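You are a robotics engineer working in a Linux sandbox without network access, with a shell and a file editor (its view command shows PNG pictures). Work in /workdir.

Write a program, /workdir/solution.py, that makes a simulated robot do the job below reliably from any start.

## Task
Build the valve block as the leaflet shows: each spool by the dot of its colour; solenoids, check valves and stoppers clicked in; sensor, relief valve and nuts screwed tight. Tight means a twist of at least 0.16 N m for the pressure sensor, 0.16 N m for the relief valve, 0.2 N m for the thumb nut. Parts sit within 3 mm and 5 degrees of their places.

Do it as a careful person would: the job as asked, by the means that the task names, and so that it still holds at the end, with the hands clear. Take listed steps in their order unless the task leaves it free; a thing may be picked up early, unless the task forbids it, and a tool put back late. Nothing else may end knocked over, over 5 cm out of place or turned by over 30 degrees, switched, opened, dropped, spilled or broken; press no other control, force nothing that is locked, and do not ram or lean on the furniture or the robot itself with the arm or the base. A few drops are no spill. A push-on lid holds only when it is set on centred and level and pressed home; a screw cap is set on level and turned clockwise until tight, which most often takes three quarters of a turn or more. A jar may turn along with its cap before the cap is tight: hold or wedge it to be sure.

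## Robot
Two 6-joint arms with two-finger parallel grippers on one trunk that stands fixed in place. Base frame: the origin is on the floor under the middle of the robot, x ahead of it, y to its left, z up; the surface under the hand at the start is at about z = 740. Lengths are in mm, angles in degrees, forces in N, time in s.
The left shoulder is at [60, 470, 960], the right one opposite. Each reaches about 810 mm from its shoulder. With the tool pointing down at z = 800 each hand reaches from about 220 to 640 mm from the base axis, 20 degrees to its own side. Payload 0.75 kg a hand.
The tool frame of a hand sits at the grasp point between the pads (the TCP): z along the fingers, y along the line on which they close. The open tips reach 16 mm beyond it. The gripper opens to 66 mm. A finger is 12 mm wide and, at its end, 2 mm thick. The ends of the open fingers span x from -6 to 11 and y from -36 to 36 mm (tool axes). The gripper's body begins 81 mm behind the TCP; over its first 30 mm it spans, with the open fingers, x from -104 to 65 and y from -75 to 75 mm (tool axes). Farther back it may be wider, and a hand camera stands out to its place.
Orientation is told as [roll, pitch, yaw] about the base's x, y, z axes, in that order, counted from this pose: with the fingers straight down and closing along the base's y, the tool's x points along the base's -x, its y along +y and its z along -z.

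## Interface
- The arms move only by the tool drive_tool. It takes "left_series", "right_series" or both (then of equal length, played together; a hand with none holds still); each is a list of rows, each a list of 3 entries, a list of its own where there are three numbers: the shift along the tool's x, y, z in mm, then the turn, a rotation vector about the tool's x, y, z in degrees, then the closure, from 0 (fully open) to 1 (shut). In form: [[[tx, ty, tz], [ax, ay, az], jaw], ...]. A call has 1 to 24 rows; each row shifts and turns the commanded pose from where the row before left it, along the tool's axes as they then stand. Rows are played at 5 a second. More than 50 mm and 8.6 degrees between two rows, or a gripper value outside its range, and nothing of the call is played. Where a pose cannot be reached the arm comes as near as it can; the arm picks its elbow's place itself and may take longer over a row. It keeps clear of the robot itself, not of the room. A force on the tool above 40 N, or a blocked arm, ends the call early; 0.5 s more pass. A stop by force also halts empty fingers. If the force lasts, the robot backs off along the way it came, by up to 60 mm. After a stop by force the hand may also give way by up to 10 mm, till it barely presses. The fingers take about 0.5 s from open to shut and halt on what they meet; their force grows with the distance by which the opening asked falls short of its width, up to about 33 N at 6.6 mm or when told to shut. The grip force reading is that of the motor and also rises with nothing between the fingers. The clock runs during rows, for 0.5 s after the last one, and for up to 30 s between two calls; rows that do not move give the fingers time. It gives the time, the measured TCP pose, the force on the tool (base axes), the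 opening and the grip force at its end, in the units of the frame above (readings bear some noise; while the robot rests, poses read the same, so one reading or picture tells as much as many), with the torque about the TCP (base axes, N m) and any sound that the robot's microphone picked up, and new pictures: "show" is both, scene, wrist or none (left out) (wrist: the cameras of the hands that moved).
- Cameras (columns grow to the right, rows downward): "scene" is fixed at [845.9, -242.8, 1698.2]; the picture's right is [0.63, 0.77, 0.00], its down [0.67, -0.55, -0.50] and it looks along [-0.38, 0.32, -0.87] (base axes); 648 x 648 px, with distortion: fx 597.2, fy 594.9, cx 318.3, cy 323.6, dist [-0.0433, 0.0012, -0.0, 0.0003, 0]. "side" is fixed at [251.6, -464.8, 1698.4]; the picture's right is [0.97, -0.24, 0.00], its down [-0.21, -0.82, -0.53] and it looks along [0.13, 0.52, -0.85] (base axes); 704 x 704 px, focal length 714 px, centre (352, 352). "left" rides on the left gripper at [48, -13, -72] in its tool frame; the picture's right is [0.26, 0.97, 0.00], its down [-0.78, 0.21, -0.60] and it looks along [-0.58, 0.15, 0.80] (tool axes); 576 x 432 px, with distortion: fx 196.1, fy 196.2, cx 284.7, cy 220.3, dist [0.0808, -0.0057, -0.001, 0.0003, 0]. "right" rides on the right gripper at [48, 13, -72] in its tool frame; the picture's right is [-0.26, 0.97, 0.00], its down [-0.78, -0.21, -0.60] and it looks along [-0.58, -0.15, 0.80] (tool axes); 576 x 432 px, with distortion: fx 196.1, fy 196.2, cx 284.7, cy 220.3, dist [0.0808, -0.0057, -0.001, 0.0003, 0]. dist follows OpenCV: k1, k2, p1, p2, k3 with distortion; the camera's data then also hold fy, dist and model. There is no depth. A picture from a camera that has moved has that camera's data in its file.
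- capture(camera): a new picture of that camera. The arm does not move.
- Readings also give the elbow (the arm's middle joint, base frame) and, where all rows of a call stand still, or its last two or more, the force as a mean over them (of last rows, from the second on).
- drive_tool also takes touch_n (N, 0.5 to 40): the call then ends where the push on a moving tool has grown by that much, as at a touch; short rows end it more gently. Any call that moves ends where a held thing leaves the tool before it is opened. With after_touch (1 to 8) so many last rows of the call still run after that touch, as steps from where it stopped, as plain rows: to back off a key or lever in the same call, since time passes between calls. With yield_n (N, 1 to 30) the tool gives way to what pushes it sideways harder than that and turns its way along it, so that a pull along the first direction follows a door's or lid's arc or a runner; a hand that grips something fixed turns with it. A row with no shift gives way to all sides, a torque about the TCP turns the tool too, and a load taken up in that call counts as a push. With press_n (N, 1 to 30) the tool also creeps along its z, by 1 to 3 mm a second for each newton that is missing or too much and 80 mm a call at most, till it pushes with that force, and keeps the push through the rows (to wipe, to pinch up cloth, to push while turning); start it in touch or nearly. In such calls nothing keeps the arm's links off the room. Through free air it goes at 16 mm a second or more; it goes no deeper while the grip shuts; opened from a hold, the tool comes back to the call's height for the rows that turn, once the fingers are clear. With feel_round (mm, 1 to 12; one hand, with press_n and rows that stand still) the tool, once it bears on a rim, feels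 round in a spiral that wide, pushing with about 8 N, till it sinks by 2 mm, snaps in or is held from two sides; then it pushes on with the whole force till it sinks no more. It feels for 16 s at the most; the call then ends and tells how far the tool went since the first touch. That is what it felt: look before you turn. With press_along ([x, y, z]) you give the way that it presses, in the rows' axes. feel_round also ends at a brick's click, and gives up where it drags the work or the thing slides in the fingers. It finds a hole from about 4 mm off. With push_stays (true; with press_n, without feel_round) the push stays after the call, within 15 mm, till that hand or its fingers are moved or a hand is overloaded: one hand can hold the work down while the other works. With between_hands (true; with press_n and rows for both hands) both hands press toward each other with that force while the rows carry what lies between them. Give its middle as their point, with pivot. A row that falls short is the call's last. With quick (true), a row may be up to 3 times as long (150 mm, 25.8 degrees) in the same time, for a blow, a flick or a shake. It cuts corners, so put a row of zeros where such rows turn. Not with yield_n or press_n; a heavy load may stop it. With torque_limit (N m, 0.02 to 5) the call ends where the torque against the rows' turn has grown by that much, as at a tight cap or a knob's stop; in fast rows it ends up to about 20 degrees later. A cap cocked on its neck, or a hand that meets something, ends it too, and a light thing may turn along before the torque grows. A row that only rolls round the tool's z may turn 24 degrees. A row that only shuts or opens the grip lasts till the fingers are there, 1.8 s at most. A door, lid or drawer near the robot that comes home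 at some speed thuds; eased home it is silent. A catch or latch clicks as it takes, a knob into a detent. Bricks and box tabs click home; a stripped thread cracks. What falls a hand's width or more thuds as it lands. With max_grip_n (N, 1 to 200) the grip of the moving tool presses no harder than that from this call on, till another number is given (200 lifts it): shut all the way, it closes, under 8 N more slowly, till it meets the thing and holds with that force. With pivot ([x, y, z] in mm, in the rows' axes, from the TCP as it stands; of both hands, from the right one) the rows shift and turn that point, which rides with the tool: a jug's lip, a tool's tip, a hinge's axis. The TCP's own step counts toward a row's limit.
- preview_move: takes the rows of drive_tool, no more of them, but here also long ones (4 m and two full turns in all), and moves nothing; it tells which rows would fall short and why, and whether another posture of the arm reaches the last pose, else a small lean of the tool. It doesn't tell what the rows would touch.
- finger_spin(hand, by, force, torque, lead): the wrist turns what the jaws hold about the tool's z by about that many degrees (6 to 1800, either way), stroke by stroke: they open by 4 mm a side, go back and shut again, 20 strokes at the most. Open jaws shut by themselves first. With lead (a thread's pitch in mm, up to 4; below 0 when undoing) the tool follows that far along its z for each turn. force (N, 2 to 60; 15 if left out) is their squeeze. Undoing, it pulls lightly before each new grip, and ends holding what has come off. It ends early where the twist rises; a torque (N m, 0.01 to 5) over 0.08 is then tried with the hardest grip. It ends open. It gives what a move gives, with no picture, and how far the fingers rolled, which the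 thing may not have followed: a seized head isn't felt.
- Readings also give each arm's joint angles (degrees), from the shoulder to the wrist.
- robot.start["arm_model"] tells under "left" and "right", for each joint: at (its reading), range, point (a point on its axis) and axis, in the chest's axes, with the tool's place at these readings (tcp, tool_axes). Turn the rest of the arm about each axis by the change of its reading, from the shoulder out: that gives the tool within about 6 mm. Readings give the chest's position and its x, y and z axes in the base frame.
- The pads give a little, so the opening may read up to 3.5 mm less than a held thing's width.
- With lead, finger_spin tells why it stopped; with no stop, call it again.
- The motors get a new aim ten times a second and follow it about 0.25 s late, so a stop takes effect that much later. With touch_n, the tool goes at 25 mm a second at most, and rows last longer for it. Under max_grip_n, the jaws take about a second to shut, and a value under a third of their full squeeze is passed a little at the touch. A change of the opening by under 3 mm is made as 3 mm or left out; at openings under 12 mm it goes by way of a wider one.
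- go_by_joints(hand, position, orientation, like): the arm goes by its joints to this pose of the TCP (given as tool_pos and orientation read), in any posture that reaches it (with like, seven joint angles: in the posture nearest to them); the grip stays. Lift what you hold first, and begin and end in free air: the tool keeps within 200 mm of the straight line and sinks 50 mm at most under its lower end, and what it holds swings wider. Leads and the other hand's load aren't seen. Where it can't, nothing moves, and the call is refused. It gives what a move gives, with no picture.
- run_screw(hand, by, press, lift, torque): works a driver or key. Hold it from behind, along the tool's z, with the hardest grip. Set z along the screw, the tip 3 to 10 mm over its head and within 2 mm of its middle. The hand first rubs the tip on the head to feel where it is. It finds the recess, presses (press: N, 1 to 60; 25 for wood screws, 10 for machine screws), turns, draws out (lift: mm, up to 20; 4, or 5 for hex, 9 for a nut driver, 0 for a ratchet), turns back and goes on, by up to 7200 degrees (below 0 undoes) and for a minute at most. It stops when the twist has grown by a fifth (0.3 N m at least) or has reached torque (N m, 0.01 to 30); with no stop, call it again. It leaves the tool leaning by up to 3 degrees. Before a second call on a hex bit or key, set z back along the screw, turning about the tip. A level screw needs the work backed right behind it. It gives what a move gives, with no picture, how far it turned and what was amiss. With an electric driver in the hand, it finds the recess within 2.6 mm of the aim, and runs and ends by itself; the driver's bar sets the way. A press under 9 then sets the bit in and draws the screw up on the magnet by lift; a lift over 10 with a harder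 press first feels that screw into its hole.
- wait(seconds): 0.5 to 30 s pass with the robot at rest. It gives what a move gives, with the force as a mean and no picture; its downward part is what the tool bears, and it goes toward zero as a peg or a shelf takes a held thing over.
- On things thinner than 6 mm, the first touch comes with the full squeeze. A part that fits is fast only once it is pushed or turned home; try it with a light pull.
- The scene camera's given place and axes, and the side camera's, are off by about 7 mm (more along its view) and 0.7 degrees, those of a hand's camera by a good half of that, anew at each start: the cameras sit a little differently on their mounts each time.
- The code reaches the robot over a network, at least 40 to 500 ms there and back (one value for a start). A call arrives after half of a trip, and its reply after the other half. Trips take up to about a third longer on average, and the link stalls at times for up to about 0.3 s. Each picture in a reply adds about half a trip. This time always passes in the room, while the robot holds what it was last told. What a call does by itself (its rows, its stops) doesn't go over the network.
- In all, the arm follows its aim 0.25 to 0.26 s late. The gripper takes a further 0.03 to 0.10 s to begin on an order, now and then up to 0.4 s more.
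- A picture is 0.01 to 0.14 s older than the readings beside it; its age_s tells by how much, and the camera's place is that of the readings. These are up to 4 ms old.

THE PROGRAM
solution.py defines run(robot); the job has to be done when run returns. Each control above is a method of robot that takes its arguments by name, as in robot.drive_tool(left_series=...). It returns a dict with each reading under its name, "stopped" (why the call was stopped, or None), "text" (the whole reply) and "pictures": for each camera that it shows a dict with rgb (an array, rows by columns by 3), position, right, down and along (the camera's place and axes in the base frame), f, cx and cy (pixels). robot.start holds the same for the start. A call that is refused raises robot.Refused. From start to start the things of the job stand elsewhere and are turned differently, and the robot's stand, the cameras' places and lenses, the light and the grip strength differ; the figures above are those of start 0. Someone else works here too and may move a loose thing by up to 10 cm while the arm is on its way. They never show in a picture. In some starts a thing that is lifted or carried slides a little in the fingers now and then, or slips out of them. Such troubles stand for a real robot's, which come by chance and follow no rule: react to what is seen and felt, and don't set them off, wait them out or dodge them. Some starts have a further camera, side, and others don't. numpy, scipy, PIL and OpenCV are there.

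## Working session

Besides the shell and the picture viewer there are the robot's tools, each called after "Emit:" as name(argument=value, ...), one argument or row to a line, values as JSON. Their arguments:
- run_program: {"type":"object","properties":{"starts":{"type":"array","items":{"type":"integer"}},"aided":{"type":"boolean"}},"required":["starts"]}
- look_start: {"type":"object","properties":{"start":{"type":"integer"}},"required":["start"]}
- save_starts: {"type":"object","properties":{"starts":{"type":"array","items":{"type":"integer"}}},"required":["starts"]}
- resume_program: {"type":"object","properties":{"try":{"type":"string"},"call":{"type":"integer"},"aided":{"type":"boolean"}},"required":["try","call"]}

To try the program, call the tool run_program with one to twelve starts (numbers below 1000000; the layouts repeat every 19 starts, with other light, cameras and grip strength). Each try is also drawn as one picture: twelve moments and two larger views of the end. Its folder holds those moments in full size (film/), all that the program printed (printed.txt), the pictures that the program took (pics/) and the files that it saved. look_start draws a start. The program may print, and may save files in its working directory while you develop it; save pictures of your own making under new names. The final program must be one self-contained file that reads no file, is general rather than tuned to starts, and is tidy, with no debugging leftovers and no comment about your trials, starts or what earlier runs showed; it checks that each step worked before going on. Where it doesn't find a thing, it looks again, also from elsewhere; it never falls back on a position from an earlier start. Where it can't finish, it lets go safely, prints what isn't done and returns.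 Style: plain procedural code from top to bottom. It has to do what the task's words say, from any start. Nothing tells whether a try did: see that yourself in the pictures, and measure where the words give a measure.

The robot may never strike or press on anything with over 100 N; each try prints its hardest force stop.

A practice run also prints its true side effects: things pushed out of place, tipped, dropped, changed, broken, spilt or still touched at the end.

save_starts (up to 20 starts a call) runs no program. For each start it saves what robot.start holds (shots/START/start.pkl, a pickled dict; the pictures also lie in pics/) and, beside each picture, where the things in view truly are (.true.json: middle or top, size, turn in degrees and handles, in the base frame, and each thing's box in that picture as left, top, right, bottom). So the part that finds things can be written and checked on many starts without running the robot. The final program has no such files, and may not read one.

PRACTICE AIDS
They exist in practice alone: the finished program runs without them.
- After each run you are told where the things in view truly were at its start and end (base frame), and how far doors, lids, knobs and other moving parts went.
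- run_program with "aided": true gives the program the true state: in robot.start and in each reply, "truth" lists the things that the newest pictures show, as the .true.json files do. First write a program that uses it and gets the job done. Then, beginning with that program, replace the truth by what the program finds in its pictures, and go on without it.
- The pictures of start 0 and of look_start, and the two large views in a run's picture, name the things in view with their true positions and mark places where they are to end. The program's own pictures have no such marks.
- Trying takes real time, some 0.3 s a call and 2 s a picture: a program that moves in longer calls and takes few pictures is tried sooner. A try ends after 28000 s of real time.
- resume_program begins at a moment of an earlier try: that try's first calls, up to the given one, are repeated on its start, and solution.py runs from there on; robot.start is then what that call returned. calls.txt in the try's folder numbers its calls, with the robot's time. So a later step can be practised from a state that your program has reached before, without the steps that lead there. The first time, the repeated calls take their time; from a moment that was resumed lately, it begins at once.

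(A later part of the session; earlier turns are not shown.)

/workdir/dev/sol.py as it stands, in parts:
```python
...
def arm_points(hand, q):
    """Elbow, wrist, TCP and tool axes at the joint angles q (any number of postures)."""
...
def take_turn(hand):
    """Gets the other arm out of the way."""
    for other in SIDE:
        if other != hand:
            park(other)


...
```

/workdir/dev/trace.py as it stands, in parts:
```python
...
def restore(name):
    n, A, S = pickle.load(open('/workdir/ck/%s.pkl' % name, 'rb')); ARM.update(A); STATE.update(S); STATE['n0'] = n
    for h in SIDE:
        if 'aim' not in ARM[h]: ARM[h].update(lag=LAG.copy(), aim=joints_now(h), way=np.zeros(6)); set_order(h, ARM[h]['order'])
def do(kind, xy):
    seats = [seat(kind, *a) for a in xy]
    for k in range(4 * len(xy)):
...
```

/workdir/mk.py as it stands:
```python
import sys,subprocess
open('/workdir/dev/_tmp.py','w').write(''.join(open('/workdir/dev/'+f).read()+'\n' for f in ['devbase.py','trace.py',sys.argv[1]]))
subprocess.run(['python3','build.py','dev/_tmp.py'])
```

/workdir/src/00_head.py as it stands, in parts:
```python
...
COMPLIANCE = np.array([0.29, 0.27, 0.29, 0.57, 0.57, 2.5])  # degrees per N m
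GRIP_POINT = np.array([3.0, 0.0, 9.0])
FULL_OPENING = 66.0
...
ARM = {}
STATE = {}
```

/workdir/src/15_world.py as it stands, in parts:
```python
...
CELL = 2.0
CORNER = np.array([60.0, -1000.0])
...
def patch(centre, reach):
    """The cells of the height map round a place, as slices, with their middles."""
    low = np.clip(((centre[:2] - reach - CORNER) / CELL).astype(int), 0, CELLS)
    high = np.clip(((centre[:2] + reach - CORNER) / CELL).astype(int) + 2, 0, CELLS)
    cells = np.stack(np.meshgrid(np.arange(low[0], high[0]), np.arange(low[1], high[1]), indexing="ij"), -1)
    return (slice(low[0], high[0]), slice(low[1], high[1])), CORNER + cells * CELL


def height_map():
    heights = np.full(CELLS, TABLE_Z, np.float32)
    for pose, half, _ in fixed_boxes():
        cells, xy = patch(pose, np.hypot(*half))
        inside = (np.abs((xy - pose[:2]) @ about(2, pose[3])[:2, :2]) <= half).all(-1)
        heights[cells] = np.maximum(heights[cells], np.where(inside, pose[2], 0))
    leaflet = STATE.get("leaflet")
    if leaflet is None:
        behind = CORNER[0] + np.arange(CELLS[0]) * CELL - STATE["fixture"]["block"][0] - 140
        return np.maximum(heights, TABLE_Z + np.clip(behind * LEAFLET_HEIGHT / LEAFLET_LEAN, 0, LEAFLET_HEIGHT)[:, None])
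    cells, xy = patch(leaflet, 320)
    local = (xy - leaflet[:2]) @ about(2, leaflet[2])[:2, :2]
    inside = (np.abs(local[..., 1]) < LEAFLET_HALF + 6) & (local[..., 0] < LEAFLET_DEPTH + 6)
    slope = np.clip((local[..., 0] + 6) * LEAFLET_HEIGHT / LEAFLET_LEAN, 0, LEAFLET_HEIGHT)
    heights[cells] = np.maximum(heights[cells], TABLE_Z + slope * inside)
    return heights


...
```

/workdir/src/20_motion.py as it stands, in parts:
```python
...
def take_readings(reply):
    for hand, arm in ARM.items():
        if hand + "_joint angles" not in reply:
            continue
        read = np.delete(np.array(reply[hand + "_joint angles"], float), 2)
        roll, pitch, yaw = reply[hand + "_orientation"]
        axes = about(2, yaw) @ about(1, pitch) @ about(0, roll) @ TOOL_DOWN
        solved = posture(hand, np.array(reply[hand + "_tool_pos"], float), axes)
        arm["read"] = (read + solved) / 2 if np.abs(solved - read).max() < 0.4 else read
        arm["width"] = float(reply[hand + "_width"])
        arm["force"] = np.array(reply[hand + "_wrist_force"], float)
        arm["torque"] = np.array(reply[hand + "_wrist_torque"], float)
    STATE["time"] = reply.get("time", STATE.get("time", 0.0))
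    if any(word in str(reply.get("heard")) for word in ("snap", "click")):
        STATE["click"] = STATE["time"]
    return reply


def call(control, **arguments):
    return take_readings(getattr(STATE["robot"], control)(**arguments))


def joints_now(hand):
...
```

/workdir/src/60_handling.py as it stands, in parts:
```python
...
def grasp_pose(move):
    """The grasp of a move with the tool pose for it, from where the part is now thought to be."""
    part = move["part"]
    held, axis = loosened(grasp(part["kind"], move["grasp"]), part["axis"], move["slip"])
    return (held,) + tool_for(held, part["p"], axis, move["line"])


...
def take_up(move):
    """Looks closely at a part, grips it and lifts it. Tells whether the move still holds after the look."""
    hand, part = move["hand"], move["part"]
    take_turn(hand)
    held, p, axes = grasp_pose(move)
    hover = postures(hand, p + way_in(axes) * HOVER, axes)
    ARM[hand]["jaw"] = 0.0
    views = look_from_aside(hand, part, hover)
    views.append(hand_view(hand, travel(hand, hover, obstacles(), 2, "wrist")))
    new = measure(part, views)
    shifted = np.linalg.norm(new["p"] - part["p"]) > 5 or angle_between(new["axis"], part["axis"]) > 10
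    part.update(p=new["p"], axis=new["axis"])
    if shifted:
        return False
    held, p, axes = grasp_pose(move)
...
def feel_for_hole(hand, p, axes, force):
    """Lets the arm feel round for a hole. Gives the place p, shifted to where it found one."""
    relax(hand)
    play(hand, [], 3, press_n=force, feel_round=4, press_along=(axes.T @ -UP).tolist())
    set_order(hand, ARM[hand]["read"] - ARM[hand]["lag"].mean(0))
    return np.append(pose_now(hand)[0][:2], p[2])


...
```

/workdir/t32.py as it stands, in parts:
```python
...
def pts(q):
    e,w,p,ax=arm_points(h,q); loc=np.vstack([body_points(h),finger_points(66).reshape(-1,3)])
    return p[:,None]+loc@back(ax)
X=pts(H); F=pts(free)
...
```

View /workdir/v/a.png

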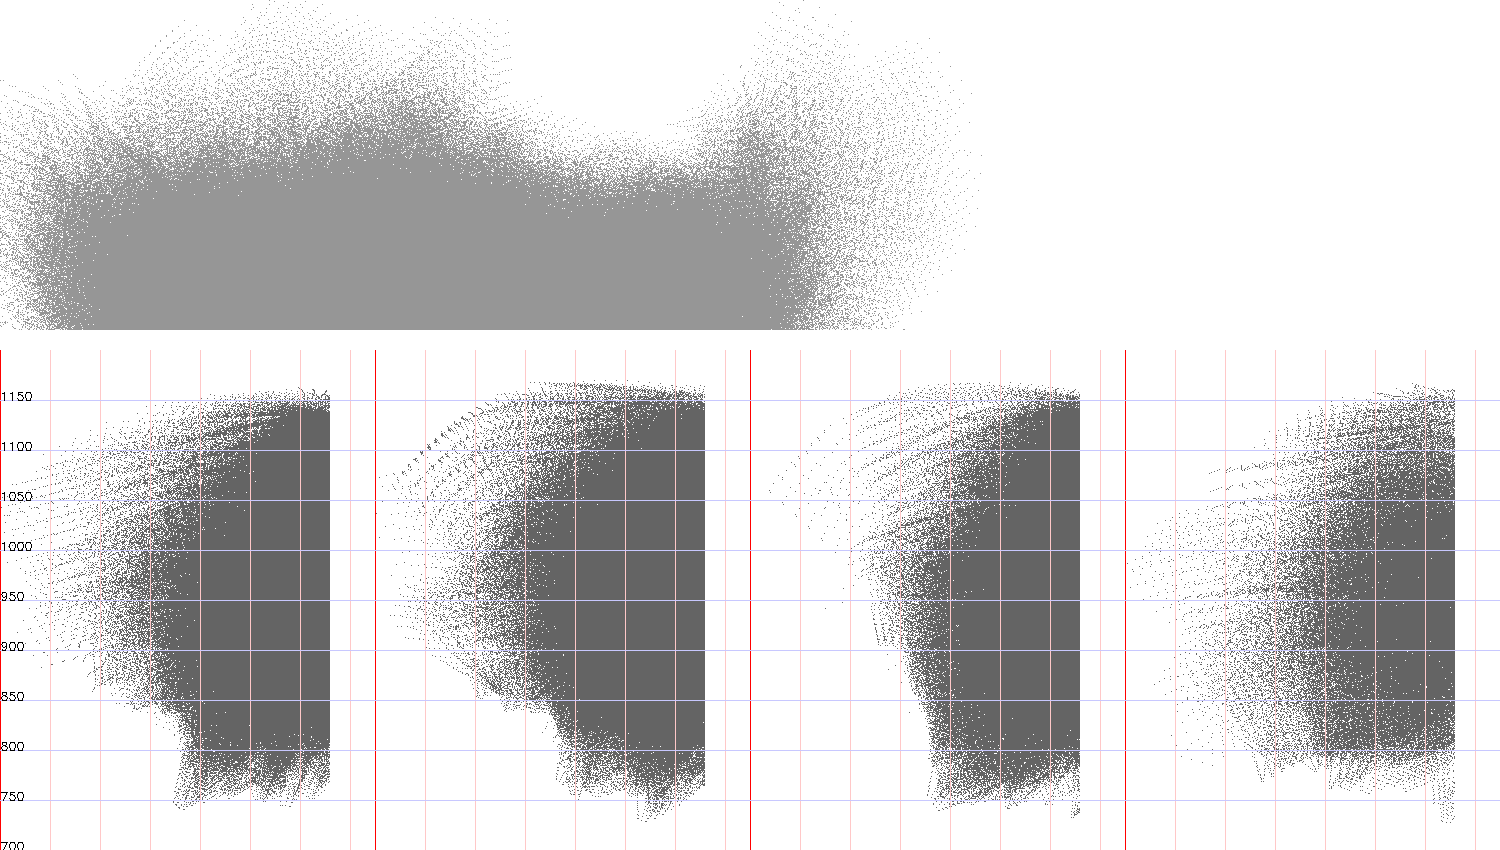

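```bash
cd /workdir && cat >> t32.py <<'E'
print()
def inside(X,x0,z0,y0,r,z1): return (((X[...,0]<x0)&(X[...,2]<z0)&(np.abs(X[...,1])<y0))|((np.hypot(X[...,0]-60,X[...,1]-470)<r)&(X[...,2]<z1))).any(-1)
near=F[:,:,0].min(1)<200
import itertools
R=[]
for a in itertools.product((180,190),(845,860,880),(620,700),(120,130,140,150),(1000,1060)):
    R.append((round(inside(X,*a).mean(),2),round(inside(F[near],*a).mean(),2),a))
for r in sorted(R,key=lambda r:-r[0]+r[1]*.5)[:8]: print(r)
a=(185,860,700,135,1060); m=~inside(X,*a)
for q,x in zip(H[m],X[m]):
    i=x[:,0].argmin(); e,w,p,ax=arm_points(h,q); print(q.round(),'minx',x[i].round(),'wrist',w.round(),'tcp',p.round())
q=np.array([-22.5,6.5,155.3,75,49,3]); x=pts(q[None])[0]; print(np.hypot(x[:,0]-60,x[:,1]-470).min())
E
python3 t32.py | sed -n '/^$/,$p'
```

```text
(np.float64(0.99), np.float64(0.14), (180, 845, 620, 120, 1000))
(np.float64(0.99), np.float64(0.15), (180, 845, 620, 120, 1060))
(np.float64(0.99), np.float64(0.16), (180, 845, 700, 120, 1000))
(np.float64(0.99), np.float64(0.16), (180, 845, 700, 120, 1060))
(np.float64(0.99), np.float64(0.18), (180, 845, 620, 130, 1000))
(np.float64(1.0), np.float64(0.2), (180, 860, 620, 120, 1000))
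(np.float64(1.0), np.float64(0.2), (180, 860, 620, 120, 1060))
(np.float64(0.99), np.float64(0.19), (180, 845, 620, 130, 1060))
126.92720228121738
```

```bash
cd /workdir && python3 - <<'E'
import re
def sub(f,a,b):
    s=open(f).read(); assert a in s,(f,a); open(f,'w').write(s.replace(a,b,1))
sub('src/00_head.py',"GRIP_POINT =","STAND_FRONT, STAND_TOP, SHOULDER_RADIUS = 180.0, 850.0, 122.0\nGRIP_POINT =")
sub('src/15_world.py','''    leaflet = STATE.get("leaflet")
''','''    heights[:int((STAND_FRONT - CORNER[0]) / CELL)] = STAND_TOP
    for shoulder in STATE["shoulder"].values():
        cells, xy = patch(shoulder, SHOULDER_RADIUS)
        heights[cells] = np.where(np.linalg.norm(xy - shoulder[:2], axis=-1) < SHOULDER_RADIUS, shoulder[2] + 40, heights[cells])
    leaflet = STATE.get("leaflet")
''')
sub('src/20_motion.py','''            break
    return reply


def set_order(hand, order):
    """Gives the arm a joint order outright, so that the commanded pose is known again."""
''','''            break
        if "short by" in reply["text"]:
            set_order(hand)
            return {**reply, "stopped": "out of reach"}
    return reply


def set_order(hand):
    """Orders the arm outright to where it is, so that the commanded pose is known again."""
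    order = ARM[hand]["read"] - ARM[hand]["lag"].mean(0)
''')
sub('src/60_handling.py','set_order(hand, ARM[hand]["read"] - ARM[hand]["lag"].mean(0))','set_order(hand)')
sub('src/60_handling.py','''    take_turn(hand)
    held, p, axes = grasp_pose(move)
''','''    take_turn(hand)
    set_order(hand)
    held, p, axes = grasp_pose(move)
''')
sub('dev/trace.py',"""way=np.zeros(6)); set_order(h, ARM[h]['order'])""","""way=np.zeros(6))
        set_order(h)
    STATE['heights'] = height_map()""")
E
python3 mk.py e6.py
```

```text
(no output)
```

Emit:
resume_program(
  try="008_start0",
  call=133,
  aided=true,
)

```text
start 0: the program ran to its end; ended at 641 s after 197 calls; force stops 1, the hardest at 42 N; side effects: none; picture: runs/018_start0/film.png
truly, at the start (base frame, mm): red spool middle [460.0, 346.0, 768.0], turned -90.0 degrees; blue spool middle [609.0, 486.0, 764.0], turned -44.0 degrees; red spool middle [485.0, 253.0, 764.0], turned -166.0 degrees; blue spool middle [460.0, 404.0, 768.0], turned -90.0 degrees; oil strainer middle [553.0, 138.0, 763.0], turned -94.0 degrees; retaining strap middle [320.0, 100.0, 758.0], turned -90.0 degrees; shift solenoid middle [675.0, 340.0, 754.0], turned -20.0 degrees; shift solenoid middle [277.0, 328.0, 754.0], turned 5.0 degrees; shift solenoid middle [353.0, 258.0, 754.0], turned 97.0 degrees; shift solenoid middle [597.0, 97.0, 754.0], turned -82.0 degrees; check valve middle [363.0, -65.0, 748.0], turned -12.0 degrees; port stopper middle [542.0, 52.0, 751.0], turned -148.0 degrees; thumb nut middle [305.0, -83.0, 753.0], turned -144.0 degrees; check valve middle [357.0, -234.0, 748.0], turned -83.0 degrees; port stopper middle [344.0, -133.0, 751.0], turned -49.0 degrees; thumb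 nut middle [351.0, -300.0, 753.0], turned -10.0 degrees
truly, at the end (base frame, mm): red spool middle [467.0, 78.0, 784.0], turned -112.0 degrees; blue spool middle [467.0, 34.0, 784.0], turned -82.0 degrees; blue spool middle [467.0, 122.0, 784.0], turned -112.0 degrees; oil strainer middle [553.0, 138.0, 763.0], turned -94.0 degrees; retaining strap middle [467.0, 100.0, 841.0], turned -90.0 degrees; shift solenoid middle [467.0, 122.0, 820.0], turned 102.0 degrees; shift solenoid middle [467.0, 78.0, 820.0], turned -151.0 degrees; shift solenoid middle [467.0, 166.0, 820.0], turned 95.0 degrees; shift solenoid middle [467.0, 34.0, 821.0], turned 106.0 degrees; check valve middle [363.0, -65.0, 748.0], turned -12.0 degrees; port stopper middle [542.0, 52.0, 751.0], turned -148.0 degrees; thumb nut middle [305.0, -83.0, 753.0], turned -144.0 degrees; check valve middle [357.0, -234.0, 748.0], turned -83.0 degrees; port stopper middle [344.0, -133.0, 751.0], turned -49.0 degrees; thumb nut middle [351.0, -300.0, 753.0], turned -10.0 degrees; pressure sensor middle [623.0, -261.0, 753.0], turned -139.0 degrees
checkpoint s7 299
checkpoint s8 330
```

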